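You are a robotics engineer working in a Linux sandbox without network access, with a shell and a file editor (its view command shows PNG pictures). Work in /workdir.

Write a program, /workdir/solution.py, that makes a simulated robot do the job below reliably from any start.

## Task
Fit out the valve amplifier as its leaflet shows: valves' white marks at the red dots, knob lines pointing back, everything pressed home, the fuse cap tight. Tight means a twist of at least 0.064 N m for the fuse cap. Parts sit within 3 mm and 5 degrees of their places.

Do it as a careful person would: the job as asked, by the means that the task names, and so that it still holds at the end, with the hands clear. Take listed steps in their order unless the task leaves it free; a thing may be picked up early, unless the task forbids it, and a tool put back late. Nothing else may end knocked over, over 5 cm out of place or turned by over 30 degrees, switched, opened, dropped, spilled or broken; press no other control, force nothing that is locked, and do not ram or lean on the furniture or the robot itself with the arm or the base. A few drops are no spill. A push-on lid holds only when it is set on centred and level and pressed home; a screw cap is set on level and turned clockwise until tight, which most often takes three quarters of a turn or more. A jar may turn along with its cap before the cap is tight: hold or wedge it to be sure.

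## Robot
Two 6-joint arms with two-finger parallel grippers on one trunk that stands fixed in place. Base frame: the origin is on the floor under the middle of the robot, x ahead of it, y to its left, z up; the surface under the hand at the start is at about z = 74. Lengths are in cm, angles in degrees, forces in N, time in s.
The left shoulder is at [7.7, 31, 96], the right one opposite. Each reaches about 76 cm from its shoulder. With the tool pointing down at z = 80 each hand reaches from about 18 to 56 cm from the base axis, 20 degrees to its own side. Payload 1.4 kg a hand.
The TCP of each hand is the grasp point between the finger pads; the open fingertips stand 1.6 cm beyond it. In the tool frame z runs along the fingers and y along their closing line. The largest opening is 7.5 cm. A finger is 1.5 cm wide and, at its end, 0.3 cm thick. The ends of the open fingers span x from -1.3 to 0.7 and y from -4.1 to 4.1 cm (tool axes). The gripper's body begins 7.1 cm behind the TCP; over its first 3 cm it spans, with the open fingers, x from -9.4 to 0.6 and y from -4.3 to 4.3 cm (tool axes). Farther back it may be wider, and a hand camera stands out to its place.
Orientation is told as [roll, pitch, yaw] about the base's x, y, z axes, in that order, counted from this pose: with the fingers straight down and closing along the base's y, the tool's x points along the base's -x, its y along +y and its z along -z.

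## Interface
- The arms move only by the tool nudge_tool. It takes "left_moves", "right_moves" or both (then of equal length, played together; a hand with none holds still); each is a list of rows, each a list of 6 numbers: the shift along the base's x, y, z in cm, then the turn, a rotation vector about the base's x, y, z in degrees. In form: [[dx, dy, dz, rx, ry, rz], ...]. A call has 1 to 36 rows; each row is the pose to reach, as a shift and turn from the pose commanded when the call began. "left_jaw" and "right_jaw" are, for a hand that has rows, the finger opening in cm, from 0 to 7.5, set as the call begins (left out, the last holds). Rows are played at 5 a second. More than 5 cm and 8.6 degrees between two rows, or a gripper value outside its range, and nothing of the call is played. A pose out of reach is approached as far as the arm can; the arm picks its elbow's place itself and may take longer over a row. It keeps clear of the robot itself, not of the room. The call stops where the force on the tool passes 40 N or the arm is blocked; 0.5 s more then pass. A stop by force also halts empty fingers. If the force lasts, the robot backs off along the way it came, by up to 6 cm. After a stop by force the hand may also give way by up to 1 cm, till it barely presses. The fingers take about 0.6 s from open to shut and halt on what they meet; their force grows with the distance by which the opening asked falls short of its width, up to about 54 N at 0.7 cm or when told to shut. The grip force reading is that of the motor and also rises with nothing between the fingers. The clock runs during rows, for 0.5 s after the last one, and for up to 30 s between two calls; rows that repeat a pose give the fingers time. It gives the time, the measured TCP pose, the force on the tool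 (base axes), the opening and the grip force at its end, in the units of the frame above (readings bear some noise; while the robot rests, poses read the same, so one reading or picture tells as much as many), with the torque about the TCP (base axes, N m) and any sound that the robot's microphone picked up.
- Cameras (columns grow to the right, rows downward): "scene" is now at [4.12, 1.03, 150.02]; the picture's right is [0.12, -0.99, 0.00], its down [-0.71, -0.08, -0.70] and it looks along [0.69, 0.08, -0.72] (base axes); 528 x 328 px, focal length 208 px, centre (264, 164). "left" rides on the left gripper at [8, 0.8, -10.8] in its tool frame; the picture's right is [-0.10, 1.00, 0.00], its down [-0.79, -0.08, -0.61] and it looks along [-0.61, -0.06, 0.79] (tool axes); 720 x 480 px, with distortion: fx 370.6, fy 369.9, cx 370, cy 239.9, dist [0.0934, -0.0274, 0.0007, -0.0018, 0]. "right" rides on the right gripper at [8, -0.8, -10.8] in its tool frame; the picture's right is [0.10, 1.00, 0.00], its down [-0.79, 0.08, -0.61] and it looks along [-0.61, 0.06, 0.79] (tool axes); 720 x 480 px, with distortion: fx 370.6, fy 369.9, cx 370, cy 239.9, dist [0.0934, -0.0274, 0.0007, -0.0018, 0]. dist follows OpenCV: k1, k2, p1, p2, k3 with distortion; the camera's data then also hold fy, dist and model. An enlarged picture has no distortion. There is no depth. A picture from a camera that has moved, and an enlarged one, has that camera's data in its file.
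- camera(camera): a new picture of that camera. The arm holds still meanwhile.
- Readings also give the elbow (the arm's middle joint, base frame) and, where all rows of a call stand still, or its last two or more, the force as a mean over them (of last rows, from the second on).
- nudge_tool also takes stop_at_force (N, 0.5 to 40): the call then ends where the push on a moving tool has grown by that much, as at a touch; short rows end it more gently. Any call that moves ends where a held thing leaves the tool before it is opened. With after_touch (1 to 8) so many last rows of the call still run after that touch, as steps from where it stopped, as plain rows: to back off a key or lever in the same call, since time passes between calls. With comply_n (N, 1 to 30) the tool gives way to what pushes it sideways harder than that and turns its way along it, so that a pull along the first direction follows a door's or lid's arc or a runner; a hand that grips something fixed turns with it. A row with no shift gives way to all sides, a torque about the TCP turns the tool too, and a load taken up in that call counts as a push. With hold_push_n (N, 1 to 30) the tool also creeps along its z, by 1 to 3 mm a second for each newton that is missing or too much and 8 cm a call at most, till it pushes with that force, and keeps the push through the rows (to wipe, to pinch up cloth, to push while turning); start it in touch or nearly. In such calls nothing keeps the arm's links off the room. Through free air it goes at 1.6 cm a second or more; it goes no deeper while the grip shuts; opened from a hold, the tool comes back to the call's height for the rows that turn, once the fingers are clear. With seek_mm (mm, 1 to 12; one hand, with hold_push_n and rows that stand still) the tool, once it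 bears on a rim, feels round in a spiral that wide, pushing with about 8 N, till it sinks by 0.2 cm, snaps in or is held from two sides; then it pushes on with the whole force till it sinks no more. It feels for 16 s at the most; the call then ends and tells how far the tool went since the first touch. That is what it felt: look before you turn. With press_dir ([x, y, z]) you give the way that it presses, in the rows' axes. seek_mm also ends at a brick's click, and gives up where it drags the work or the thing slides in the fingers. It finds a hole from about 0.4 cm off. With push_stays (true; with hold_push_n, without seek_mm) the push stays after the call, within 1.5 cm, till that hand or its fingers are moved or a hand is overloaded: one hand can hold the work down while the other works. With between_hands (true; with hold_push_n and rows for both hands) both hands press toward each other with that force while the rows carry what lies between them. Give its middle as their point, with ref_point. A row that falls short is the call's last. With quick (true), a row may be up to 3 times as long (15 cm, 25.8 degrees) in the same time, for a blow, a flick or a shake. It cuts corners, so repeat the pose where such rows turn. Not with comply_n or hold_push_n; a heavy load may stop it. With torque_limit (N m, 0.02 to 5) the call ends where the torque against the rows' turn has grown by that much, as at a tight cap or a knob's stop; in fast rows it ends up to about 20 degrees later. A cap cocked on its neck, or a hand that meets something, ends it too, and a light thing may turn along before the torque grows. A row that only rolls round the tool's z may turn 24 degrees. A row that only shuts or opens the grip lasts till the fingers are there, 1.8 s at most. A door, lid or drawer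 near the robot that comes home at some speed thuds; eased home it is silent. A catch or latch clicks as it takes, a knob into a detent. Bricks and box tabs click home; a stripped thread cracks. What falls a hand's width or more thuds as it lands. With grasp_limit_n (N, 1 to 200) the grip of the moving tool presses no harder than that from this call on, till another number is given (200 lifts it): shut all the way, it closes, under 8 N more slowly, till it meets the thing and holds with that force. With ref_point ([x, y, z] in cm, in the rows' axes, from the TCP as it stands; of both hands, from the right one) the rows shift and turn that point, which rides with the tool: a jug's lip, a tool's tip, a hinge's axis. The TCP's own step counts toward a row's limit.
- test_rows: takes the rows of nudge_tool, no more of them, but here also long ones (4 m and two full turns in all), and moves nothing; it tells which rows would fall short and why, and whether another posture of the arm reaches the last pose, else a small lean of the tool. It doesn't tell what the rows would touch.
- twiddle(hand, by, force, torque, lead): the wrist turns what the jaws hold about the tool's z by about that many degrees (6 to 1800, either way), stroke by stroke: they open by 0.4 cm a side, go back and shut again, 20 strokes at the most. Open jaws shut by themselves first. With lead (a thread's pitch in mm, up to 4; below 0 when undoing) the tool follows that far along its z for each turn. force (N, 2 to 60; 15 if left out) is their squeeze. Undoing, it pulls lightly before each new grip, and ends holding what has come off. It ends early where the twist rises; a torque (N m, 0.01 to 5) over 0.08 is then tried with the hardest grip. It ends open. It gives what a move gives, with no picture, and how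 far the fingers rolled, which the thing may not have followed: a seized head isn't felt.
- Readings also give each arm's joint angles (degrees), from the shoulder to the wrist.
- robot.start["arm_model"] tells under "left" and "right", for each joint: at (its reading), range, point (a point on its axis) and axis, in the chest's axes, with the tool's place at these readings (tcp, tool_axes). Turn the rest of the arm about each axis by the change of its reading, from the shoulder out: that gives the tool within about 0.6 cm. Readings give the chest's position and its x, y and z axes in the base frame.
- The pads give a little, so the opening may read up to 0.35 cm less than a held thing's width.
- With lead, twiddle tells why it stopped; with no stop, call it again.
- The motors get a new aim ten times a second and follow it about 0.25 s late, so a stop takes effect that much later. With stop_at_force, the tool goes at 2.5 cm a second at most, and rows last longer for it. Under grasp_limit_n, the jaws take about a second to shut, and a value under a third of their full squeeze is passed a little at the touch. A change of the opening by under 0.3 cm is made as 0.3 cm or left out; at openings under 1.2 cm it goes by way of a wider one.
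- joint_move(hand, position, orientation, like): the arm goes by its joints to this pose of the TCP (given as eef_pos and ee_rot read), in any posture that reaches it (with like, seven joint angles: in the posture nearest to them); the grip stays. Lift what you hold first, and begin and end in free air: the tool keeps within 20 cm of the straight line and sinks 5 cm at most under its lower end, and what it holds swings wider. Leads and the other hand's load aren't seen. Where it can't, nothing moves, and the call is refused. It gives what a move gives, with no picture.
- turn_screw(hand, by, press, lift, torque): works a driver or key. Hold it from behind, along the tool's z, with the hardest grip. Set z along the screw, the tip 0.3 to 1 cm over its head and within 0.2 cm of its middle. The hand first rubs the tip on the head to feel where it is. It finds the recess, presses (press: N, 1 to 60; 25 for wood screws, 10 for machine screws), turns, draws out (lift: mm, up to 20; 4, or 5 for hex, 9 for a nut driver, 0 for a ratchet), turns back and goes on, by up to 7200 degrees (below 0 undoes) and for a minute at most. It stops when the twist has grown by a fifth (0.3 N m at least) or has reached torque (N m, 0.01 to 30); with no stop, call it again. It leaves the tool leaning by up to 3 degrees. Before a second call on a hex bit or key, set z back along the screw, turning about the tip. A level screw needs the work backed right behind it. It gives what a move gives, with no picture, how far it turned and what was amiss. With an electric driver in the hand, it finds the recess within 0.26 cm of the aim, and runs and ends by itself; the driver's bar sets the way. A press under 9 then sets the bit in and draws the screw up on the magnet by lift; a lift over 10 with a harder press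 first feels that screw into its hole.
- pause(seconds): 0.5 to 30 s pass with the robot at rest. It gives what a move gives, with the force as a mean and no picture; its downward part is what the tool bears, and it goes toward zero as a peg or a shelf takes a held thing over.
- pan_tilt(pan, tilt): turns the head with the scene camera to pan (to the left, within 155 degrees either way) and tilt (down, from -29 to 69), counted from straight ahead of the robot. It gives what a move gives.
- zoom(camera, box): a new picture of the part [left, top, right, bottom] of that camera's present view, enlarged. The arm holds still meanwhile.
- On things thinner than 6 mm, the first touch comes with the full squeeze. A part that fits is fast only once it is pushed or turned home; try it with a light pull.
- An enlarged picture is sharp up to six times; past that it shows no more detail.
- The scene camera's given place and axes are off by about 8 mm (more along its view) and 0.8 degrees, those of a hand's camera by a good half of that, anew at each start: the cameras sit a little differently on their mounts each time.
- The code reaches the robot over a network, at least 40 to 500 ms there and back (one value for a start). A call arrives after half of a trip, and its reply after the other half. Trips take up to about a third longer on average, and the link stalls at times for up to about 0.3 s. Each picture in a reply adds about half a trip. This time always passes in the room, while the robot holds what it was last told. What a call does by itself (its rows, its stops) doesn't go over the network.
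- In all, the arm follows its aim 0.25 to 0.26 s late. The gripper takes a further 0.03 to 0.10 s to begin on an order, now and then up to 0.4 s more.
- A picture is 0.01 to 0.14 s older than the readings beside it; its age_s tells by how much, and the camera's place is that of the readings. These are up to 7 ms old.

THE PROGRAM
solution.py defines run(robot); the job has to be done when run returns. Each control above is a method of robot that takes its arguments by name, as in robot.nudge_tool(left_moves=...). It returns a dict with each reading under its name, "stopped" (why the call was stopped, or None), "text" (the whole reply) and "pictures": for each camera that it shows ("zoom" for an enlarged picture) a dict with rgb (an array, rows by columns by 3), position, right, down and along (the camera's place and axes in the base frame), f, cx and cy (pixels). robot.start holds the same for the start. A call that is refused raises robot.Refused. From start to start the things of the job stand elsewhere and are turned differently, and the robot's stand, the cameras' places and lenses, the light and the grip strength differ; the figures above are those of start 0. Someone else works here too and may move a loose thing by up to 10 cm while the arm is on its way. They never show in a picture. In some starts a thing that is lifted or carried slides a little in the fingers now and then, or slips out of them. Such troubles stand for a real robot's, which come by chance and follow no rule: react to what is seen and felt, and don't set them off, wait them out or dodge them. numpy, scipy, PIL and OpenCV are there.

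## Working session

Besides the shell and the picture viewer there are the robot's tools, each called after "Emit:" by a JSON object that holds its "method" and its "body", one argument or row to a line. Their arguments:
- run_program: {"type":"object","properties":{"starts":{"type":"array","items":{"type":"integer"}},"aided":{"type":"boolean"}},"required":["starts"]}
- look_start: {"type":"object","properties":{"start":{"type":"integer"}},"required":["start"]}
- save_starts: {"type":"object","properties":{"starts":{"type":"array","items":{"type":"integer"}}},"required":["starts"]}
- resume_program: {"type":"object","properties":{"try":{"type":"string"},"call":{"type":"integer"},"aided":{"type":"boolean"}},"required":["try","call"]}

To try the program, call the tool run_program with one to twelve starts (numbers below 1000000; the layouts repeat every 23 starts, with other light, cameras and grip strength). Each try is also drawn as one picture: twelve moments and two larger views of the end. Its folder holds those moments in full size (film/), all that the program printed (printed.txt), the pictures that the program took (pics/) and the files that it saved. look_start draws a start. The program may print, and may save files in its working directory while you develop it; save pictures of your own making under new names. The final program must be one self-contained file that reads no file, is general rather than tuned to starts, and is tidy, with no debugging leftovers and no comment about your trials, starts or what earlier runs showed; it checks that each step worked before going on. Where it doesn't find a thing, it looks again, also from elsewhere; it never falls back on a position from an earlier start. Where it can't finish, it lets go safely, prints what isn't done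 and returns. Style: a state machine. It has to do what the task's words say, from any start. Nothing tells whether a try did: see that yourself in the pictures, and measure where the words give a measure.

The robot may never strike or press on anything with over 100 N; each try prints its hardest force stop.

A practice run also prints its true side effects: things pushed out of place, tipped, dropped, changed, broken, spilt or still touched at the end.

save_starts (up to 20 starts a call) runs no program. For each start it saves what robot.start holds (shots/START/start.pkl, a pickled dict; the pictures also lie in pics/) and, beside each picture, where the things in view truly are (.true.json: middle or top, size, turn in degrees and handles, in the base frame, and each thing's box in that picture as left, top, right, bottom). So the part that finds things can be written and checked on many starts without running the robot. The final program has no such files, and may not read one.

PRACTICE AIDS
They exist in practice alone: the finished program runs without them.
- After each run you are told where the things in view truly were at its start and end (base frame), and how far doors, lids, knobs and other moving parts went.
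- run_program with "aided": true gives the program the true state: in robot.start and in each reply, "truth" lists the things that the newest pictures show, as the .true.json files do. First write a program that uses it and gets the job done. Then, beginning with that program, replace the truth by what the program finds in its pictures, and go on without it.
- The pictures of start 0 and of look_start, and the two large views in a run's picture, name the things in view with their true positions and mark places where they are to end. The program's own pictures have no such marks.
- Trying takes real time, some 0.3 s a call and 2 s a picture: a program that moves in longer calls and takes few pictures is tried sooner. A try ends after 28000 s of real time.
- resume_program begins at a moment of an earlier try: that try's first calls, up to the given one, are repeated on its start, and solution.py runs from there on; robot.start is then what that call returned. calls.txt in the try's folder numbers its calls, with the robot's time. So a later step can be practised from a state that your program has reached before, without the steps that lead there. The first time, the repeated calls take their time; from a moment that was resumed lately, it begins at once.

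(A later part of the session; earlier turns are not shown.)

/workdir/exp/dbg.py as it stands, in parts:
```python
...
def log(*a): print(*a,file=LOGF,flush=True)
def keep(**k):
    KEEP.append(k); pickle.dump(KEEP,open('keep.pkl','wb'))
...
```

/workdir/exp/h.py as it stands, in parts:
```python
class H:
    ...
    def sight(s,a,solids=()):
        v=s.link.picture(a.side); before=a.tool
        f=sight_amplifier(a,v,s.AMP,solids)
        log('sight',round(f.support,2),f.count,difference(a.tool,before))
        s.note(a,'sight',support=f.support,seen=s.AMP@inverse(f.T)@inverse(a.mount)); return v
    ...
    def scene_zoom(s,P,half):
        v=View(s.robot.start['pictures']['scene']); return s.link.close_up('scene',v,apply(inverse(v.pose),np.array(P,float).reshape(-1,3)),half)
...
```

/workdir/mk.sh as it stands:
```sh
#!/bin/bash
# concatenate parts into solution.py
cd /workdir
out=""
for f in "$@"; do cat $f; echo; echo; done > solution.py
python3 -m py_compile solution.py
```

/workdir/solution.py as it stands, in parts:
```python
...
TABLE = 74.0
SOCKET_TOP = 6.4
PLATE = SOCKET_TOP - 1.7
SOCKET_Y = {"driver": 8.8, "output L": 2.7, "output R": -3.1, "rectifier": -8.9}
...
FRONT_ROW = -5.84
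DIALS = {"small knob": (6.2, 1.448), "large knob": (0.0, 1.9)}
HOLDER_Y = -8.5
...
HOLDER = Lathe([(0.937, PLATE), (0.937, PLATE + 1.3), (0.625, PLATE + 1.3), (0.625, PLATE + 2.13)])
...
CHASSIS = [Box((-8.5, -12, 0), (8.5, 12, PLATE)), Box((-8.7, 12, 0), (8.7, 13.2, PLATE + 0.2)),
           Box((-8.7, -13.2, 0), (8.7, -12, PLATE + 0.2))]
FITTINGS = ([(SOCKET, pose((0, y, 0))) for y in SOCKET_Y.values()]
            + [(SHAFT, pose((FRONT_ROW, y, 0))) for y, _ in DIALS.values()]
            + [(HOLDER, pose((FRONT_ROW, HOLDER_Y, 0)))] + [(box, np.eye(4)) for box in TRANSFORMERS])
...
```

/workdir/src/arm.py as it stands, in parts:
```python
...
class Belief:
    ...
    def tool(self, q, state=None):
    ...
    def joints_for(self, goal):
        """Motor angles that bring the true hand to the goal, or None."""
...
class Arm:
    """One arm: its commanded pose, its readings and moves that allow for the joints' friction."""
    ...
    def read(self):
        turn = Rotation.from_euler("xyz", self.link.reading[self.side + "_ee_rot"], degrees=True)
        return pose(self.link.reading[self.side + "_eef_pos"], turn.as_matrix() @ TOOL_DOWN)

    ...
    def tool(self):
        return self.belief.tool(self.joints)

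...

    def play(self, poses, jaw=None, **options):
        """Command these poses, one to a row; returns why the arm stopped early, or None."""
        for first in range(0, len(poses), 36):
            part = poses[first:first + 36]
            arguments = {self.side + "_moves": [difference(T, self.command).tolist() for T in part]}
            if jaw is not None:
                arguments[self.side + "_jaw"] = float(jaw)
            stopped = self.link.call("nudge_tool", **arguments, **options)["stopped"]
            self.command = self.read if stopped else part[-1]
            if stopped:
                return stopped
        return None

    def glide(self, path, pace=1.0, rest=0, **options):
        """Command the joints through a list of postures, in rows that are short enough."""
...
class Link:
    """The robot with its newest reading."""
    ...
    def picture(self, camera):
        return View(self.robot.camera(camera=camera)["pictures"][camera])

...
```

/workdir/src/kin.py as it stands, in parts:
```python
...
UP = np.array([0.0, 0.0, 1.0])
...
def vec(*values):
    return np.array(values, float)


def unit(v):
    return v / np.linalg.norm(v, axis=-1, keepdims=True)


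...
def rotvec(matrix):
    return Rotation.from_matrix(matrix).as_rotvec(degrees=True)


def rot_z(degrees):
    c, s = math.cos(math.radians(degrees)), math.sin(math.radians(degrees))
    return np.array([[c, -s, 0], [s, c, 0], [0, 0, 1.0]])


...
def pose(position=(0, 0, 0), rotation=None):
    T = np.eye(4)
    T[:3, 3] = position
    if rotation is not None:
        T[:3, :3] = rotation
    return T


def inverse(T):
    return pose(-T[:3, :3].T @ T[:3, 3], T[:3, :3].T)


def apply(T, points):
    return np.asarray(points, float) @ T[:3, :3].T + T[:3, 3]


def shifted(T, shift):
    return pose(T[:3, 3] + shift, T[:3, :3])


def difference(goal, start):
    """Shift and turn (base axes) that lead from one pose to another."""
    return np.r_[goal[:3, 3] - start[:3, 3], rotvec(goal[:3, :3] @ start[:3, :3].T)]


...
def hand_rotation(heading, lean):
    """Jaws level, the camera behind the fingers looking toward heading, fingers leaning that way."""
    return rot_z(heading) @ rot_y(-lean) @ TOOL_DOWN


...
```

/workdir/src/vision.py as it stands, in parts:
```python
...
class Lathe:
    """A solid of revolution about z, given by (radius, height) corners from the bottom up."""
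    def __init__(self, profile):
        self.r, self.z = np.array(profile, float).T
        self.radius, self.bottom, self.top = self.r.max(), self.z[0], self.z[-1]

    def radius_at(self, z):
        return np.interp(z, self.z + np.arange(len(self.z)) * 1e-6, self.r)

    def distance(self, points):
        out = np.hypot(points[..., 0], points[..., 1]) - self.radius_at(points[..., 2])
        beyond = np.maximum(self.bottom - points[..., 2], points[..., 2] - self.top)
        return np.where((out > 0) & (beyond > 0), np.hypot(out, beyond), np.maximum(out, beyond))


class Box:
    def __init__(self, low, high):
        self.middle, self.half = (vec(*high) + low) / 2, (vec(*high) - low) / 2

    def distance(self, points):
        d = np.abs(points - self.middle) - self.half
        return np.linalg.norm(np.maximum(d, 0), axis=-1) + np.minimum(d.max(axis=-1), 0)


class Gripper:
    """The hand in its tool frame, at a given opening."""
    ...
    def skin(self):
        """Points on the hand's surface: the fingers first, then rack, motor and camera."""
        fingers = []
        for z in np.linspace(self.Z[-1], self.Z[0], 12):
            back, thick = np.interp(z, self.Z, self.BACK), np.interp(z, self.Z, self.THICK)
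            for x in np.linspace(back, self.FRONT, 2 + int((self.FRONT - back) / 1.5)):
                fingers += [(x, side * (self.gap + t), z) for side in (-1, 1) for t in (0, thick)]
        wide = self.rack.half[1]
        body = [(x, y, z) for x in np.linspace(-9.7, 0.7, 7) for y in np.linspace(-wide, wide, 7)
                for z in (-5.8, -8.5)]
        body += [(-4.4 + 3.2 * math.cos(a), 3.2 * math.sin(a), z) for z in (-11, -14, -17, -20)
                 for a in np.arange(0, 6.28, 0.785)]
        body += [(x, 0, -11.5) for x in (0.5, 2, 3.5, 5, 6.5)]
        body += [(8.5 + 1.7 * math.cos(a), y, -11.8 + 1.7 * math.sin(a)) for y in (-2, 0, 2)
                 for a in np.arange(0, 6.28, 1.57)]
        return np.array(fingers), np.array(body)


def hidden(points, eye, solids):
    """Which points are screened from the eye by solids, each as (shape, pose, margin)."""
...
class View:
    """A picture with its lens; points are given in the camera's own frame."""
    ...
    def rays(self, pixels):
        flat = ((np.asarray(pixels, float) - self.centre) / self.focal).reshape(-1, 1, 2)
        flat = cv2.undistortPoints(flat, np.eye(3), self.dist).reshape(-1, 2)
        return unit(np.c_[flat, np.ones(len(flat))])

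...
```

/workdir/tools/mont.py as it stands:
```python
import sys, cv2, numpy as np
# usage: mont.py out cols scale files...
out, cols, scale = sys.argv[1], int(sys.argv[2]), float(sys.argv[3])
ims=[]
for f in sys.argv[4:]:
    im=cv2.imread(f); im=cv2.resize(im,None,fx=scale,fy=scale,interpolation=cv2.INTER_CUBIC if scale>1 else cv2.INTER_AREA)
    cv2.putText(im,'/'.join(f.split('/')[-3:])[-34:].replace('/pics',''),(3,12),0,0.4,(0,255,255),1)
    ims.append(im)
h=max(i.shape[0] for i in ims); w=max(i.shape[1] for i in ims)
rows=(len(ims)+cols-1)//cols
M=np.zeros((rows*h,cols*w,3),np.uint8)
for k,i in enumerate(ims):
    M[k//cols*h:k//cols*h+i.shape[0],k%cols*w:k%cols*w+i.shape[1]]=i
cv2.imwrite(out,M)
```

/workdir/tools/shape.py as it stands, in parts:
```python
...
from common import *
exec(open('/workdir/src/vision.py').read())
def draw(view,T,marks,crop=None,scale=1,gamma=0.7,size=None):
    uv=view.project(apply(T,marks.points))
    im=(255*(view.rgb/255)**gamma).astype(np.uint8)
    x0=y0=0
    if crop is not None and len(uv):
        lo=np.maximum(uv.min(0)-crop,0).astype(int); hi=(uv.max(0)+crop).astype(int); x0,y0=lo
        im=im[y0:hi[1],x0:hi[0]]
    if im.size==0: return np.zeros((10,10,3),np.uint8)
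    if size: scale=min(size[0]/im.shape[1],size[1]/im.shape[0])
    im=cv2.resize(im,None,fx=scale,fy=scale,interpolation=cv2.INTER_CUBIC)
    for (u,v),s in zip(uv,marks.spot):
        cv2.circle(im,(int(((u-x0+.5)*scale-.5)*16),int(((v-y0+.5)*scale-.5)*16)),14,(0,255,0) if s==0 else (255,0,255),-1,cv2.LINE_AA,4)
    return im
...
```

View /workdir/view/p.png

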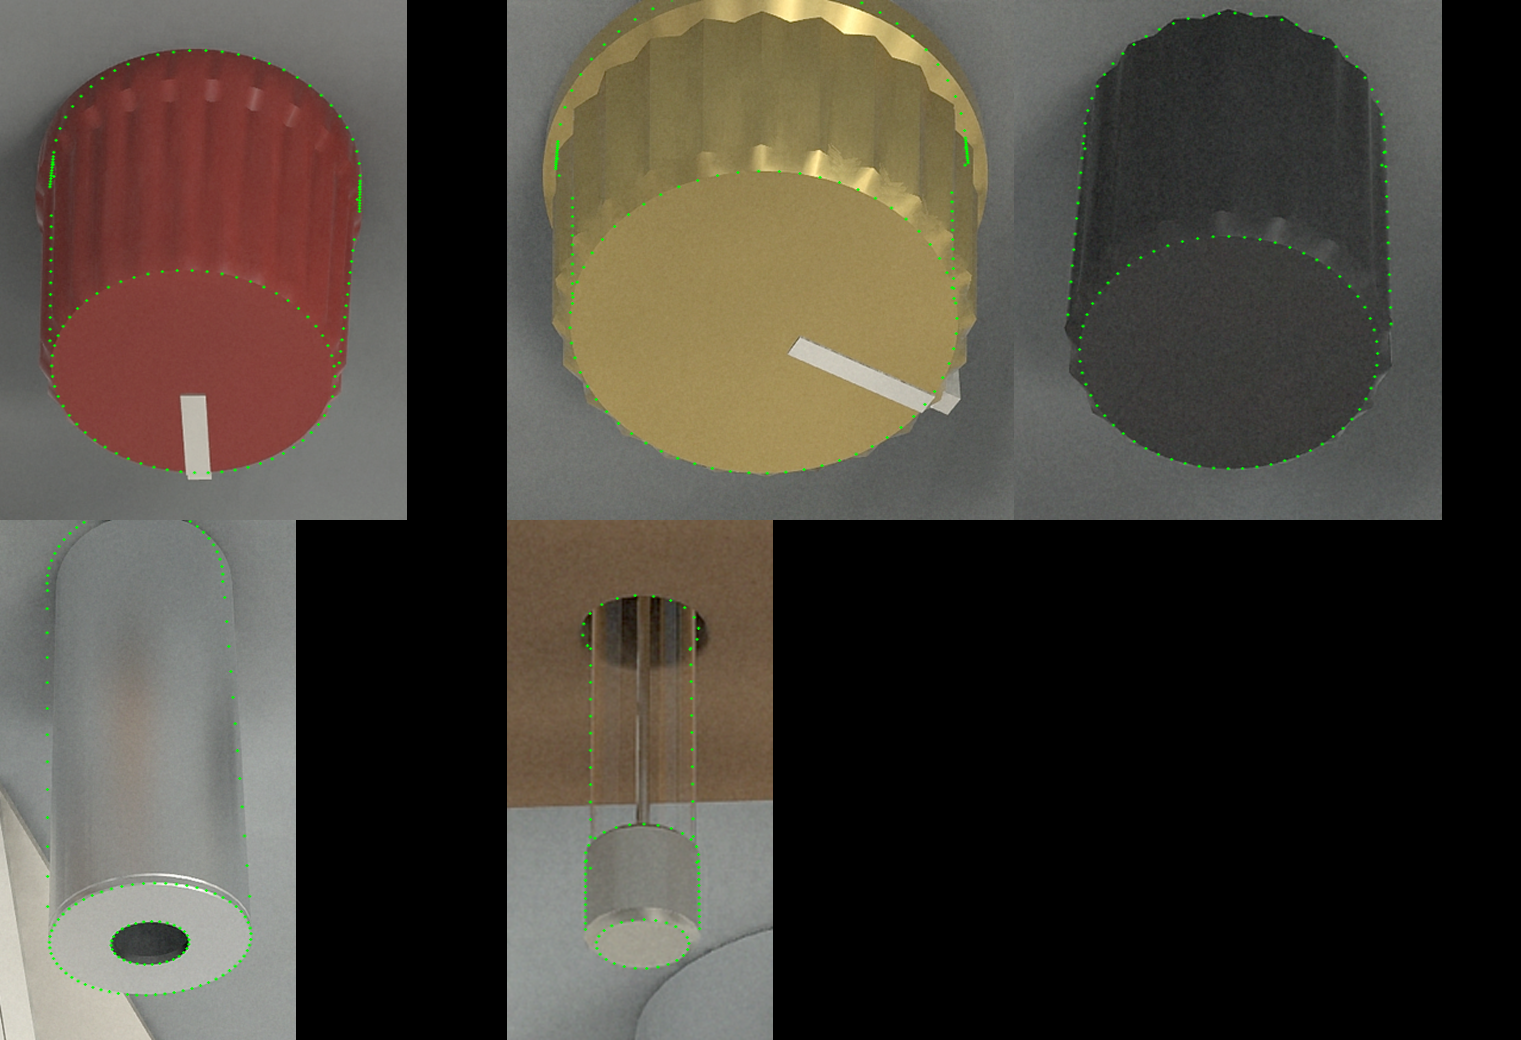

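```bash
cd /workdir && cat > src/parts.py <<'EOF'
class Part:
    """A loose part. Its frame lies in the middle of its underside, x toward the amplifier's back when fitted."""
    keyed = False        # whether its turn about its axis matters
    stands = 0.0         # height of its frame over the table where it is laid out
    hangs = 0.0          # how far it reaches below its frame
    draw = 0.0           # how far it sticks in the block that holds it
    pad = (-0.3, 0.0, 0.8)
    squeeze = 40.0
    turns = range(-90, 91, 10)

    def __init__(self, name, profile, seat, entry, grip_height):
        self.name, self.body, self.seat = name, Lathe(profile), pose(seat)
        self.entry, self.grip_height = entry, grip_height
        self.width = 2 * float(self.body.radius_at(grip_height))
        self.place, self.fitted = None, False

    def hold(self, heading, lean):
        """The tool's pose in the part's frame."""
        R = hand_rotation(heading, lean)
        return pose(vec(0, 0, self.grip_height) - R @ self.pad, R)


class Valve(Part):
    keyed, stands, hangs, draw, pad = True, 2.0, 1.4, 1.4, (0.0, 0.0, 0.0)
    turns = range(-50, 51, 10)

    def __init__(self, name, radius, height, grip_height):
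        profile = [(1.45, 0), (1.45, 2.2), (radius, 4.2), (radius, height - 3), (1.5, height - 1.8),
                   (1.45, height - 0.9), (0.7, height)]
        super().__init__(name, profile, (0, SOCKET_Y[name], SOCKET_TOP), 1.4, grip_height)


class Shield(Part):
    pad = (0.0, 0.0, 0.0)

    def __init__(self):
        super().__init__("shield", [(2.0, 0), (2.0, 9.6)], (0, SOCKET_Y["driver"], PLATE), 9.1, 7.6)


class Fuse(Part):
    stands, draw, squeeze = 0.4, 1.2, 12.0

    def __init__(self):
        super().__init__("fuse", [(0.3, 0), (0.3, 3.2)], (FRONT_ROW, HOLDER_Y, HOLDER.top - 1.2), 1.2, 2.75)


class Cap(Part):
    def __init__(self):
        super().__init__("fuse cap", [(1.0, 0), (1.0, 2.2)], (FRONT_ROW, HOLDER_Y, PLATE + 1.3), 1.6, 1.55)


class Knob(Part):
    keyed = True

    def __init__(self, name, skirt, radius):
        profile = [(skirt, 0), (skirt, 0.3), (radius, 0.35), (radius, 1.88)]
        super().__init__(name, profile, (FRONT_ROW, DIALS[name][0], PLATE + 0.3), 1.2, 1.45)


def parts_in_order():
    return [Valve("rectifier", 1.9, 8.7, 5.0), Valve("output R", 1.9, 9.3, 5.5), Valve("output L", 1.9, 9.3, 5.5),
            Valve("driver", 1.45, 7.4, 5.0), Shield(), Fuse(), Cap(),
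            Knob("small knob", 1.05, 0.95), Knob("large knob", 1.45, 1.3)]


VALVE_BLOCK = Box((-6.25, -6.25, 0), (6.25, 6.25, 2.0))
FUSE_BLOCK = Box((-1.8, -2.5, 0), (1.8, 2.5, 1.6))
TABLE_TOP = Box((-200, -200, -10), (200, 200, TABLE))
EOF
cat > src/plan.py <<'EOF'
# ---------------------------------------------------------------- planning

LEANS = range(10, 56, 5)
SLACK = 0.7


class Room:
    """What stands on the table, as solids."""

    def __init__(self):
        self.amplifier, self.parts, self.blocks = None, parts_in_order(), {}

    def solids(self, without=None):
        found = [(shape, self.amplifier @ at) for shape, at in FITTINGS + [(box, np.eye(4)) for box in CHASSIS]]
        found += [(part.body, part.place) for part in self.parts if part is not without and part.place is not None]
        return found + list(self.blocks.items())

    def seat(self, part):
        return self.amplifier @ part.seat


def clearance(tool, skin, solids):
    """Least gap between the hand and the solids; the fingertips may come closer to what lies under them."""
    points = apply(tool, skin)
    allowance = np.interp(skin[:, 2], (0.0, 1.6), (0.0, 0.6))
    gap = (points[:, 2] - TABLE + 1.5 * allowance).min()
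    for shape, place in solids:
        if isinstance(shape, Box) or np.linalg.norm(place[:2, 3] - tool[:2, 3]) < 22:
            gap = min(gap, (shape.distance(apply(inverse(place), points)) + allowance).min())
    return gap


def strain(arm, tool):
    """How awkward a pose is for the arm: 0 when easy, infinite when it cannot be taken."""
    q = arm.belief.joints_for(tool)
    if q is None:
        return math.inf
    limits = arm.kinematics.limits
    spare = min((q - limits[:, 0]).min(), (limits[:, 1] - q).min(), q[2] - arm.kinematics.crank - 22)
    if spare < 4:
        return math.inf
    return 12 / spare + (abs(q[4] - 90) / 50) ** 2


def awkwardness(arm, tool, skin, solids, rises):
    """Cost of working at a pose and of coming down to it from these heights."""
    cost = max(strain(arm, shifted(tool, UP * rise)) for rise in rises)
    if cost < math.inf:
        gap = min(clearance(shifted(tool, UP * rise), skin, solids) for rise in rises[:-1])
        cost += math.inf if gap < 0.1 else 3 * max(0.0, 1.3 - gap) ** 2 / gap ** 0.5
    return cost


class Plan:
    def __init__(self, cost, arm, lean, pick_heading, seat_heading):
        self.cost, self.arm, self.lean = cost, arm, lean
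        self.pick_heading, self.seat_heading = pick_heading, seat_heading


def plan_transfer(room, arms, part):
    """The best arm and hold for taking the part from where it stands to its seat, or None."""
    solids, seat, best = room.solids(without=part), room.seat(part), None
    wide, snug = (np.concatenate(Gripper(part.width + extra).skin()) for extra in (2 * SLACK, 0.7))
    for arm in arms:
        for lean in LEANS:
            def pick(turn):
                return awkwardness(arm, part.place @ part.hold(turn, lean), wide, solids, (0, 3, 9))

            seats = {turn: awkwardness(arm, seat @ part.hold(turn, lean), snug, solids, (0, 2.5, part.entry + 4))
                     + (turn / 70) ** 2 + ((lean - 25) / 20) ** 2 for turn in part.turns}
            seats = {turn: cost for turn, cost in seats.items() if cost < (best.cost if best else math.inf)}
            if part.keyed:
                options = [(cost + pick(turn), turn, turn) for turn, cost in seats.items()]
            elif seats:
                turn = min(seats, key=seats.get)
                options = [(seats[turn] + pick(first), first, turn) for first in range(-180, 180, 15)]
            else:
                options = []
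            for cost, first, last in options:
                if cost < (best.cost if best else math.inf):
                    best = Plan(cost, arm, lean, first, last)
    return best
EOF
cat > tools/lib.py <<'EOF'
import sys,json,glob,pickle,os,time
os.chdir('/workdir')
for f in ('kin','vision','model','parts','arm','plan','see'): exec(compile(open('src/%s.py'%f).read(),'src/%s.py'%f,'exec'))
exec(open('exp/aid.py').read())
np.set_printoptions(precision=2,suppress=True,linewidth=200)
class FakeRobot:
    def __init__(s,n): s.start=pickle.load(open('shots/%d/start.pkl'%n,'rb'))
def all_truth(n):
    out={}
    for m in (n,n+23):
        for f in glob.glob('shots/%d/pics/*.true.json'%m):
            d=json.load(open(f))
            for t in (d if isinstance(d,list) else d.get('things',d)): out[(t['name'],tuple(t['centre']))]=t
    return list(out.values())
def load(f):
    f=f.replace('.png','')
    d=json.load(open(f+'.json')); d['rgb']=cv2.imread(f+'.png')[...,::-1].copy()
    return d
def show(name,im): cv2.imwrite('/workdir/view/'+name+'.png',np.ascontiguousarray(im[...,::-1]) if im.ndim==3 else im)
s_=open('tools/shape.py').read(); exec(s_[s_.index('def draw'):])
EOF
cat > exp/aid.py <<'EOF'
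TRUE_NAME={'rectifier':'red rectifier valve','output R':'black output valve','output L':'black output valve','driver':'small driver valve','shield':'valve shield','fuse':'glass fuse','fuse cap':'fuse cap','small knob':'small knob','large knob':'large knob'}
CENTRE={'rectifier':3.65,'output R':3.95,'output L':3.95,'driver':3.0,'shield':4.8,'fuse':1.6,'fuse cap':1.1,'small knob':.94,'large knob':.94}
def true_pose(part,t): return pose(vec(*t['centre'])-UP*CENTRE[part.name],rot_z(t['yaw']+90))
def room_from_truth(room,things,amp=None):
    by=lambda n:[t for t in things if t['name']==n]
    flat=lambda t:pose((t['centre'][0],t['centre'][1],74),rot_z(t['yaw']+90))
    room.amplifier=(flat(by('valve amplifier')[0]) if by('valve amplifier') else amp)@pose((-.2,.1,0))
    if by('valve block'): room.blocks[VALVE_BLOCK]=flat(by('valve block')[0])
    if by('fuse block'): room.blocks[FUSE_BLOCK]=flat(by('fuse block')[0])
    for p in room.parts:
        c=by(TRUE_NAME[p.name])
        if p.name=='fuse' and not c: c=[dict(t,centre=t['centre'][:2]+[76.0]) for t in by('fuse block')]
        if p.name.startswith('output'):
            c=sorted(c,key=lambda t:apply(inverse(room.amplifier),t['centre'])[0])[p.name=='output L':]
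        if c: p.place=true_pose(p,c[0]); p.place[2,3]=74+p.stands
def amp_of(n):
    n%=23
    return pose((36.8,39.6,74),rot_z(45)) if n in (10,13,18) else pose((39.6,-36.8,74),rot_z(-45)) if n in (11,14,21) else pose((54,2,74))
EOF
cat > tools/plans.py <<'EOF'
exec(open('/workdir/tools/lib.py').read())
for n in map(int,sys.argv[1:]):
    link=Link(FakeRobot(n)); arms=[Arm(link,s) for s in ('left','right')]
    room=Room(); room_from_truth(room,all_truth(n),amp_of(n)); out=[]; t=time.time()
    for p in room.parts:
        if p.place is None: out.append(p.name[:3]+'?'); p.place=room.seat(p); continue
        pl=plan_transfer(room,arms,p)
        out.append(p.name[:3]+(':NONE' if pl is None else ':%s%d/%d/%d=%.1f'%(pl.arm.side[0].upper(),pl.lean,pl.pick_heading,pl.seat_heading,pl.cost)))
        p.place=room.seat(p)
    print(n,' '.join(out),'%.0fs'%(time.time()-t),flush=True)
EOF
python3 tools/plans.py 0 1 2 10 11 13
```

```text
0 rec:R30/20/20=0.8 out:R35/0/0=1.8 out:R45/0/0=3.1 dri:R50/10/10=4.5 shi:L35/15/-10=1.6 fus:L30/0/-20=1.4 fus:L30/15/-20=1.1 sma:R35/10/10=1.3 lar:R35/10/10=1.1 7s
1 rec:R35/20/20=1.0 out:R35/0/0=1.7 out:R45/0/0=3.3 dri:R50/10/10=4.2 shi:L35/15/-10=1.6 fus:L30/-30/-20=1.4 fus:L30/0/-20=1.1 sma:R35/10/10=1.7 lar:R35/10/10=1.1 7s
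2 rec:R30/20/20=0.8 out:R35/0/0=1.8 out:R45/0/0=3.0 dri:R50/10/10=4.6 shi:L40/0/-10=1.8 fus:L30/15/-20=1.4 fus:R35/30/10=1.1 sma:R40/30/30=1.6 lar:L50/-60/-60=4.8 8s
10 rec:L35/-10/-10=1.2 out:L30/-50/-50=1.4 out:L45/0/0=2.6 dri:L35/-50/-50=2.2 shi:L30/-15/0=1.0 fus:L25/-15/-10=1.0 fus? sma:L35/0/0=1.9 lar:L35/10/10=3.0 6s
11 rec:R20/10/10=0.7 out:R20/-10/-10=1.4 out? dri? shi:R35/15/0=1.8 fus:R25/45/0=1.0 fus:R25/60/0=0.9 sma:R40/40/40=2.6 lar:R35/0/0=1.3 6s
13 rec:L30/-20/-20=0.7 out:L25/-10/-10=1.3 out:L35/-10/-10=1.8 dri:L30/-50/-50=2.0 shi? fus:L25/-15/-10=1.0 fus? sma:L35/0/0=1.7 lar? 4s
```

```bash
cd /workdir && python3 tools/mont.py view/m1.png 4 0.9 $(for n in 1 2 3 5 7 8 10 11 13 14 18 21; do echo shots/$n/pics/000_scene.png; done)
```

```text
(no output)
```

View /workdir/view/m1.png

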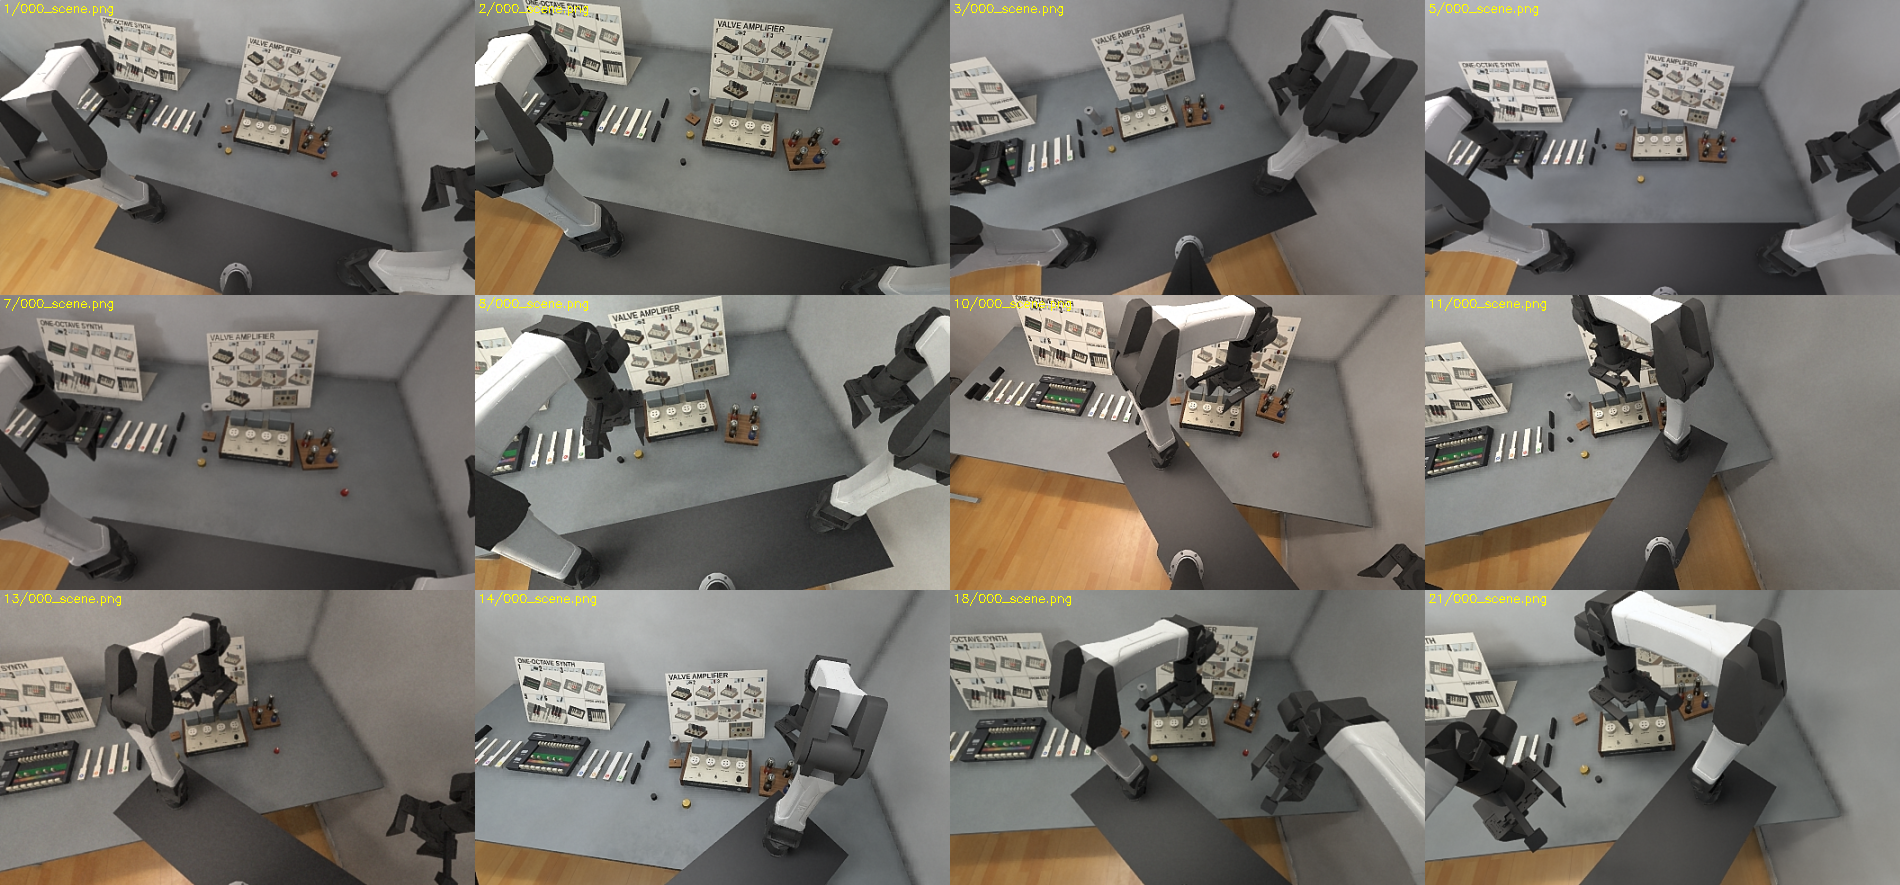

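```bash
cd /workdir && cat > /tmp/a.py <<'EOF'
exec(open('/workdir/tools/lib.py').read())
def hit(v,px,z):
    d=v.rays(px)@v.pose[:3,:3].T; return v.pose[:3,3]+d*((z-v.pose[2,3])/d[:,2:3])
s=0.9
for n,ox,oy,px in ((1,0,0,[(95,247),(137,175)]),(3,950,0,[(1316,214),(1290,165)]),(10,950,295,[(1108,452),(1137,425)]),(11,1425,295,[(1727,446),(1700,425)]),(21,1425,590,[(1776,787),(1740,758)]),(18,950,590,[(1071,793),(1105,760)])):
    v=View(FakeRobot(n).start['pictures']['scene'])
    print(n,[hit(v,(np.array(px)-(ox,oy))/s,z)[:,:2].round(0).tolist() for z in (89.3,)])
for n in (10,13,18,11,14,21):
    r=Room(); room_from_truth(r,all_truth(n),amp_of(n))
    print(n,' '.join('%s(%.0f,%.0f|%.0f)'%(p.name[:7],*p.place[:2,3],rotvec(r.amplifier[:3,:3].T@p.place[:3,:3])[2]) for p in r.parts if p.place is not None))
m=FakeRobot(0).start['arm_model']['left']; print(m['range'])
EOF
python3 /tmp/a.py
```

```text
1 [[[-7.0, 41.0], [16.0, 41.0]]]
3 [[[-7.0, -41.0], [9.0, -42.0]]]
10 [[[-8.0, 41.0], [5.0, 45.0]]]
11 [[[-7.0, -40.0], [5.0, -42.0]]]
21 [[[-9.0, -43.0], [3.0, -44.0]]]
18 [[[-7.0, 42.0], [6.0, 44.0]]]
10 rectifi(63,32|-31) output (57,28|19) output (67,26|-51) driver(61,22|34) shield(34,61|14) fuse(28,56|19) small k(46,10|-16) large k(19,34|40)
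13 rectifi(58,32|-20) output (53,27|30) output (63,27|-40) driver(58,22|45) fuse(26,54|12) small k(45,13|-34)
18 rectifi(63,29|-49) output (56,27|1) output (64,22|-69) driver(58,20|16) shield(38,63|25) fuse(19,57|-32) fuse ca(27,53|1) small k(46,13|-19) large k(20,38|51)
11 rectifi(24,-49|-26) output (20,-44|24) shield(62,-30|9) fuse(52,-24|23) fuse ca(52,-15|6) small k(28,-55|-53) large k(41,-13|76)
14 rectifi(26,-51|-23) output (22,-46|27) output (21,-56|-43) driver(16,-51|42) shield(58,-29|-21) fuse ca(45,-11|-31) large k(35,-19|68)
21 rectifi(37,-60|-4) output (31,-57|46) output (34,-66|-24) driver(27,-63|61) shield(61,-37|4) fuse(62,-28|29) fuse ca(37,-15|-30) large k(44,-15|18)
[[-148.0, 173.0], [-88.0, 118.0], [0.0, 0.0], [2.0, 175.0], [-88.0, 88.0], [2.0, 178.0], [-118.0, 118.0]]
```

```bash
cd /workdir && python3 - <<'EOF'
s=open('src/parts.py').read()
s=s.replace("TABLE_TOP = Box((-200, -200, -10), (200, 200, TABLE))\n","ROBOT_PLATE = Box((-9, -42, 86.5), (16, 42, 89.5))\n")
open('src/parts.py','w').write(s)
s=open('src/plan.py').read()
s=s.replace("return found + list(self.blocks.items())","return found + list(self.blocks.items()) + [(ROBOT_PLATE, np.eye(4))]")
a=s.index('def clearance'); b=s.index('def strain')
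s=s[:a]+'''def clearance(tool, skin, solids):
    """Least gap between the hand and the solids; the fingertips may come closer than the rest."""
    points = apply(tool, skin)
    allowance = np.interp(skin[:, 2], (0.0, 1.6), (0.0, 0.6))
    gap = (points[:, 2] - TABLE + 1.5 * allowance).min()
    for shape, place in solids:
        local = apply(inverse(place), points)
        if (np.maximum(local.min(axis=0) - shape.high, shape.low - local.max(axis=0)) < gap).all():
            gap = min(gap, (shape.distance(local) + allowance).min())
    return gap


'''+s[b:]
s+='''

def plan_view(room, arms, point, distance, facing, lean_wanted):
    """An arm and a pose from which its camera sees the point in the free half of its picture."""
    solids, skin, options = room.solids(), np.concatenate(Gripper(7.5).skin()), []
    for arm in arms:
        for heading in range(-180, 180, 15):
            for lean in range(lean_wanted - 40, lean_wanted + 31, 10):
                R = hand_rotation(facing + heading, lean)
                eye = point - distance * R @ arm.mount[:3, :3] @ unit(vec(0, -0.3, 1))
                tool = pose(eye - R @ arm.mount[:3, 3], R)
                cost = strain(arm, tool) + (heading / 45) ** 2 + ((lean - lean_wanted) / 18) ** 2
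                if cost < math.inf:
                    options.append((cost, len(options), arm, tool, eye))
    for _, _, arm, tool, eye in sorted(options):
        screened = hidden(point[None], eye, [(ROBOT_PLATE, np.eye(4), 1.0)])[0]
        if not screened and clearance(tool, skin, solids) > 2.5:
            return arm, tool
    return None, None


def plan_route(arm, goal, skin, solids):
    """Postures that lead the hand to the goal with room to spare: straight there, or up and over."""
    start = arm.tool
    ends = [(T[:3, 3], clearance(T, skin, solids)) for T in (start, goal)]

    def shortfall(first, last):
        worst = 0.0
        for share in np.linspace(0, 1, 3 + int(np.abs(last - first).max() / 2.5))[1:]:
            T = arm.belief.tool(first + share * (last - first))
            needed = min([3.0] + [min(gap - 0.15, 1.0) + 0.15 * np.linalg.norm(T[:3, 3] - at) for at, gap in ends])
            worst = max(worst, needed - clearance(T, skin, solids))
        return worst

    def exits(T):
        """The best few ways from a pose up into the open, as postures and their shortfall."""
        here, found = arm.belief.joints_for(T), []
        inward = unit((arm.kinematics.foot - T[:3, 3]) * (1, 1, 0))
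        for top in (0, 89, 95, 101, 107):
            for back in (0, 6, 13, -7):
                rise = max(top - T[2, 3], 0)
                way = [arm.belief.joints_for(shifted(T, UP * rise * share + inward * back * share ** 2))
                       for share in (0.33, 0.67, 1.0)]
                if (rise or not top) and all(q is not None and arm.allows(q) for q in way):
                    found.append((rise + abs(back), way))
        return here, found

    (first, outs), (last, ins) = exits(start), exits(goal)
    if last is None:
        return None
    first = arm.joints if first is None else first
    known, best = {}, (math.inf, None)

    def leg(end, way):
        if id(way) not in known:
            known[id(way)] = max(shortfall(a, b) for a, b in zip([end] + way, way))
        return known[id(way)]

    for _, out, back in sorted(((a + b, out, back) for a, out in outs or [(0, [first])] for b, back in ins),
                               key=lambda option: option[0]):
        worst = max(leg(first, out), leg(last, back))
        if worst < best[0]:
            worst = max(worst, shortfall(out[-1], back[-1]))
        if worst < best[0]:
            best = worst, out + back[::-1] + [last]
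        if worst <= 0:
            break
    return best[1] if best[0] < 1.5 else None
'''
open('src/plan.py','w').write(s)
s=open('src/vision.py').read()
s=s.replace("""self.z[0], self.z[-1]

    def radius_at""","""self.z[0], self.z[-1]
        self.low, self.high = vec(-self.radius, -self.radius, self.bottom), vec(self.radius, self.radius, self.top)

    def radius_at""")
s=s.replace("""        self.middle, self.half = (vec(*high) + low) / 2, (vec(*high) - low) / 2
""","""        self.low, self.high = vec(*low), vec(*high)
        self.middle, self.half = (self.high + self.low) / 2, (self.high - self.low) / 2
""")
s=s.replace("for z in (-11, -14, -17, -20)","for z in (-11, -13, -15, -17, -19, -21)")
open('src/vision.py','w').write(s)
s=open('src/arm.py').read()
s=s.replace('''    def play(self, poses''','''    def allows(self, q):
        return bool(((q > self.kinematics.limits[:, 0] + 1) & (q < self.kinematics.limits[:, 1] - 1)).all())

    def play(self, poses''')
open('src/arm.py','w').write(s)
EOF
cat > exp/e7.py <<'EOF'
def run(robot):
    h=H(robot); link=h.link; arms=[h.L,h.R]
    pan=robot.start['head pan, tilt'][0]
    amp=pose((36.8,39.6,74),rot_z(45)) if pan>22 else pose((39.6,-36.8,74),rot_z(-45)) if pan<-22 else pose((54,2,74))
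    room=Room(); room_from_truth(room,robot.start['truth'],amp); h.AMP=room.amplifier
    v=View(robot.start['pictures']['scene']); h.scene_zoom(apply(h.AMP,(0,0,4)),13); keep(kind='scene',n=robot._n-1)
    facing=rotvec(h.AMP[:3,:3])[2]; skin=np.concatenate(Gripper(7.5).skin())
    def look(point,dist,lean):
        t=time.process_time(); a,T=plan_view(room,arms,apply(h.AMP,point),dist,facing,lean)
        if a is None: log('no view',point); return
        for o in arms:
            if o is not a and np.linalg.norm(o.tool[:2,3]-T[:2,3])<35:
                sg=1 if o.side=='left' else -1
                o.glide(plan_route(o,pose((20,sg*50,102),hand_rotation(sg*30,0)),skin,room.solids()))
        way=plan_route(a,T,skin,room.solids()); log(a.side,T[:3,3],a.belief.joints_for(T),round(time.process_time()-t,1))
        log(a.glide(way,rest=1),difference(a.read,a.command)); h.sight(a)
    for point in ((-3,19,0),(-14,17,0),(-3,-24,0),(-14,-26,0)): look(point,45,10)
    for p in room.parts:
        if p.place is not None and p.name in ('rectifier','shield','fuse','fuse cap','small knob','large knob'):
            look(apply(inverse(h.AMP)@p.place,(0,0,min(p.body.top/2,4) if p.name!='rectifier' else 1)),30 if p.name in ('rectifier','shield') else 22,20)
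EOF
./mk.sh src/{kin,vision,model,parts,arm,plan,see}.py exp/{dbg,aid,h,e7}.py; python3 tools/plans.py 10 18 14 21; python3 -c "
import pickle
print([(n,pickle.load(open('shots/%d/start.pkl'%n,'rb'))['head pan, tilt']) for n in range(23)])"
```

```text
10 rec:L35/-10/-10=1.2 out:L30/-50/-50=1.4 out:L45/0/0=2.6 dri:L35/-50/-50=2.2 shi:L30/-15/0=1.0 fus:L25/-15/-10=1.0 fus? sma:L35/10/10=2.0 lar:NONE 7s
18 rec:L35/0/0=1.2 out:L25/-10/-10=1.0 out:L40/0/0=2.2 dri:L30/-20/-20=1.5 shi:L30/-30/0=1.0 fus:L25/45/-10=1.0 fus:L35/-90/-20=2.5 sma:L35/10/10=1.9 lar:NONE 8s
14 rec:R20/10/10=0.7 out:R10/40/40=1.6 out:R20/50/50=1.2 dri:R20/-10/-10=1.1 shi:R30/45/0=1.5 fus? fus:R25/105/0=0.8 sma? lar:R30/0/0=1.4 5s
21 rec:R25/0/0=0.6 out:R25/-10/-10=0.9 out:R25/50/50=1.2 dri:R20/-10/-10=1.0 shi:R30/45/0=1.9 fus:R30/0/0=1.4 fus:R25/105/0=0.9 sma? lar:R35/10/10=1.4 6s
[(0, [6.7, 45.9]), (1, [14.4, 60.0]), (2, [11.0, 58.5]), (3, [-18.6, 65.2]), (4, [-4.0, 57.4]), (5, [-0.5, 56.6]), (6, [11.7, 66.9]), (7, [8.9, 55.1]), (8, [-11.9, 61.5]), (9, [-7.0, 50.7]), (10, [54.7, 63.9]), (11, [-58.5, 64.9]), (12, [-10.8, 63.0]), (13, [33.2, 57.0]), (14, [-38.4, 47.8]), (15, [-3.0, 63.5]), (16, [-8.1, 48.8]), (17, [-4.4, 62.1]), (18, [41.6, 57.4]), (19, [-12.4, 59.3]), (20, [4.8, 50.1]), (21, [-50.5, 57.0]), (22, [-5.6, 58.2])]
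```

Emit:
{"method": "run_program", "body": {
  "starts": [2,10,21,31],
  "aided": true
}}

```text
start 2: the program ran to its end; ended at 38 s after 21 calls; force stops 0; side effects: none; picture: runs/013_start2/film.png
truly, at the start (base frame, cm): small driver valve middle [46.5, -26.2, 79.0], turned -31.0 degrees; black output valve middle [44.8, -19.2, 79.9], turned -46.0 degrees; black output valve middle [53.5, -24.4, 79.9], turned -116.0 degrees; red rectifier valve middle [51.8, -17.4, 79.6], turned -96.0 degrees; valve shield middle [63.8, 21.8, 78.8], turned -102.0 degrees; fuse cap middle [37.4, 20.3, 75.1], turned -62.0 degrees; large knob middle [49.3, 20.7, 74.9], turned -29.0 degrees; small knob middle [56.8, -34.0, 74.9], turned -163.0 degrees; black key middle [48.2, 34.0, 75.3], turned -89.0 degrees; white f key middle [50.7, 39.0, 74.8], turned -91.0 degrees; white high c key middle [50.7, 44.4, 74.8], turned -91.0 degrees; white d key middle [50.7, 49.8, 74.8], turned -92.0 degrees; white a key middle [50.7, 55.2, 74.8], turned -92.0 degrees; black key middle [60.0, 34.0, 75.3], turned -88.0 degrees; fuse block middle [56.9, 21.5, 74.8], turned -117.0 degrees; valve block middle [49.1, -21.8, 75.0], turned -76.0 degrees
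truly, at the end (base frame, cm): glass fuse middle [56.9, 21.5, 76.0], turned -117.0 degrees; small driver valve middle [46.5, -26.2, 79.0], turned -31.0 degrees; black output valve middle [44.8, -19.2, 79.9], turned -46.0 degrees; black output valve middle [53.5, -24.4, 79.9], turned -116.0 degrees; red rectifier valve middle [51.8, -17.4, 79.6], turned -96.0 degrees; valve shield middle [63.8, 21.8, 78.8], turned -102.0 degrees; fuse cap middle [37.4, 20.3, 75.1], turned -62.0 degrees; large knob middle [49.3, 20.7, 74.9], turned -29.0 degrees; small knob middle [56.8, -34.0, 74.9], turned -163.0 degrees; fuse block middle [56.9, 21.5, 74.8], turned -117.0 degrees; valve block middle [49.1, -21.8, 75.0], turned -76.0 degrees; black key middle [48.2, 34.0, 75.3], turned -89.0 degrees; valve amplifier middle [54.0, 2.0, 79.7], turned -90.0 degrees; black key middle [60.0, 34.0, 75.3], turned -88.0 degrees; white f key middle [50.7, 39.0, 74.8], turned -91.0 degrees; white high c key middle [50.7, 44.4, 74.8], turned -91.0 degrees

start 10: the program ran to its end; ended at 53 s after 22 calls; force stops 0; side effects: none; picture: runs/013_start10/film.png
truly, at the start (base frame, cm): small driver valve middle [61.1, 22.0, 79.0], turned -11.0 degrees; black output valve middle [57.0, 28.0, 79.9], turned -26.0 degrees; black output valve middle [67.0, 26.1, 79.9], turned -96.0 degrees; red rectifier valve middle [63.0, 32.0, 79.6], turned -76.0 degrees; valve shield middle [33.9, 60.6, 78.8], turned -31.0 degrees; small knob middle [46.2, 9.8, 74.9], turned -61.0 degrees; valve amplifier middle [36.8, 39.6, 79.7], turned -45.0 degrees; fuse block middle [28.0, 55.9, 74.8], turned -26.0 degrees; black key middle [10.0, 58.1, 75.3], turned -44.0 degrees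; valve block middle [62.0, 27.0, 75.0], turned -56.0 degrees; amplifier leaflet middle [62.6, 54.4, 87.3], turned -44.0 degrees; white f key middle [8.3, 63.4, 74.8], turned -46.0 degrees
truly, at the end (base frame, cm): glass fuse middle [28.0, 55.9, 76.0], turned -26.0 degrees; small driver valve middle [61.1, 22.0, 79.0], turned -11.0 degrees; black output valve middle [57.0, 28.0, 79.9], turned -26.0 degrees; black output valve middle [67.0, 26.1, 79.9], turned -96.0 degrees; red rectifier valve middle [63.0, 32.0, 79.6], turned -76.0 degrees; valve shield middle [33.9, 60.6, 78.8], turned -31.0 degrees; fuse cap middle [11.6, 51.6, 75.1], turned -64.0 degrees; small knob middle [46.2, 9.8, 74.9], turned -61.0 degrees; valve block middle [62.0, 27.0, 75.0], turned -56.0 degrees; valve amplifier middle [36.8, 39.6, 79.7], turned -45.0 degrees

start 21: the program ran to its end; ended at 49 s after 21 calls; force stops 0; side effects: none; picture: runs/013_start21/film.png
truly, at the start (base frame, cm): glass fuse middle [62.2, -27.8, 76.0], turned -106.0 degrees; small driver valve middle [27.2, -62.9, 79.0], turned -74.0 degrees; black output valve middle [30.7, -56.6, 79.9], turned -89.0 degrees; black output valve middle [33.5, -66.4, 79.9], turned -159.0 degrees; red rectifier valve middle [37.0, -60.1, 79.6], turned -139.0 degrees; valve shield middle [61.2, -37.1, 78.8], turned -131.0 degrees; fuse cap middle [37.2, -15.3, 75.1], turned -165.0 degrees; large knob middle [43.6, -14.6, 74.9], turned -117.0 degrees; valve amplifier middle [39.6, -36.8, 79.7], turned -135.0 degrees; black key middle [58.1, -10.0, 75.3], turned -134.0 degrees; valve block middle [32.1, -61.5, 75.0], turned -119.0 degrees; white f key middle [63.4, -8.2, 74.8], turned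 -136.0 degrees
truly, at the end (base frame, cm): glass fuse middle [62.2, -27.8, 76.0], turned -106.0 degrees; small driver valve middle [27.2, -62.9, 79.0], turned -74.0 degrees; black output valve middle [30.7, -56.6, 79.9], turned -89.0 degrees; black output valve middle [33.5, -66.4, 79.9], turned -159.0 degrees; red rectifier valve middle [37.0, -60.1, 79.6], turned -139.0 degrees; valve shield middle [61.2, -37.1, 78.8], turned -131.0 degrees; fuse cap middle [37.2, -15.3, 75.1], turned -165.0 degrees; large knob middle [43.6, -14.6, 74.9], turned -117.0 degrees; black key middle [58.1, -10.0, 75.3], turned -134.0 degrees; white f key middle [63.4, -8.2, 74.8], turned -136.0 degrees; valve amplifier middle [39.6, -36.8, 79.7], turned -135.0 degrees; fuse block middle [62.2, -27.8, 74.8], turned -106.0 degrees; white high c key middle [67.2, -4.4, 74.8], turned -136.0 degrees; white d key middle [71.1, -0.6, 74.8], turned -137.0 degrees; white a key middle [74.9, 3.2, 74.8], turned -137.0 degrees

start 31: the program ran to its end; ended at 28 s after 19 calls; force stops 0; side effects: none; picture: runs/013_start31/film.png
truly, at the start (base frame, cm): small driver valve middle [39.4, -22.9, 79.0], turned -64.0 degrees; black output valve middle [41.8, -16.1, 79.9], turned -79.0 degrees; black output valve middle [46.2, -25.3, 79.9], turned -149.0 degrees; red rectifier valve middle [48.6, -18.5, 79.6], turned -129.0 degrees; valve shield middle [63.6, 20.5, 78.8], turned -89.0 degrees; fuse cap middle [40.5, 25.4, 75.1], turned -64.0 degrees; large knob middle [41.4, 18.9, 74.9], turned -8.0 degrees; small knob middle [58.8, -29.7, 74.9], turned -92.0 degrees; black key middle [48.2, 34.0, 75.3], turned -89.0 degrees; white high c key middle [50.7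, 44.4, 74.8], turned -91.0 degrees; white d key middle [50.7, 49.8, 74.8], turned -92.0 degrees; white f key middle [50.7, 39.0, 74.8], turned -91.0 degrees; white a key middle [50.7, 55.2, 74.8], turned -92.0 degrees; valve block middle [44.0, -20.7, 75.0], turned -109.0 degrees; black key middle [60.0, 34.0, 75.3], turned -88.0 degrees
truly, at the end (base frame, cm): glass fuse middle [57.7, 24.7, 76.0], turned -91.0 degrees; small driver valve middle [39.4, -22.9, 79.0], turned -64.0 degrees; black output valve middle [41.8, -16.1, 79.9], turned -79.0 degrees; black output valve middle [46.2, -25.3, 79.9], turned -149.0 degrees; red rectifier valve middle [48.6, -18.5, 79.6], turned -129.0 degrees; valve shield middle [63.6, 20.5, 78.8], turned -89.0 degrees; fuse cap middle [40.5, 25.4, 75.1], turned -64.0 degrees; large knob middle [41.4, 18.9, 74.9], turned -8.0 degrees; small knob middle [58.8, -29.7, 74.9], turned -92.0 degrees; valve block middle [44.0, -20.7, 75.0], turned -109.0 degrees; black key middle [48.2, 34.0, 75.3], turned -89.0 degrees; fuse block middle [57.7, 24.7, 74.8], turned -91.0 degrees; white f key middle [50.7, 39.0, 74.8], turned -91.0 degrees; valve amplifier middle [54.0, 2.0, 79.7], turned -90.0 degrees; black key middle [60.0, 34.0, 75.3], turned -88.0 degrees; white high c key middle [50.7, 44.4, 74.8], turned -91.0 degrees
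```

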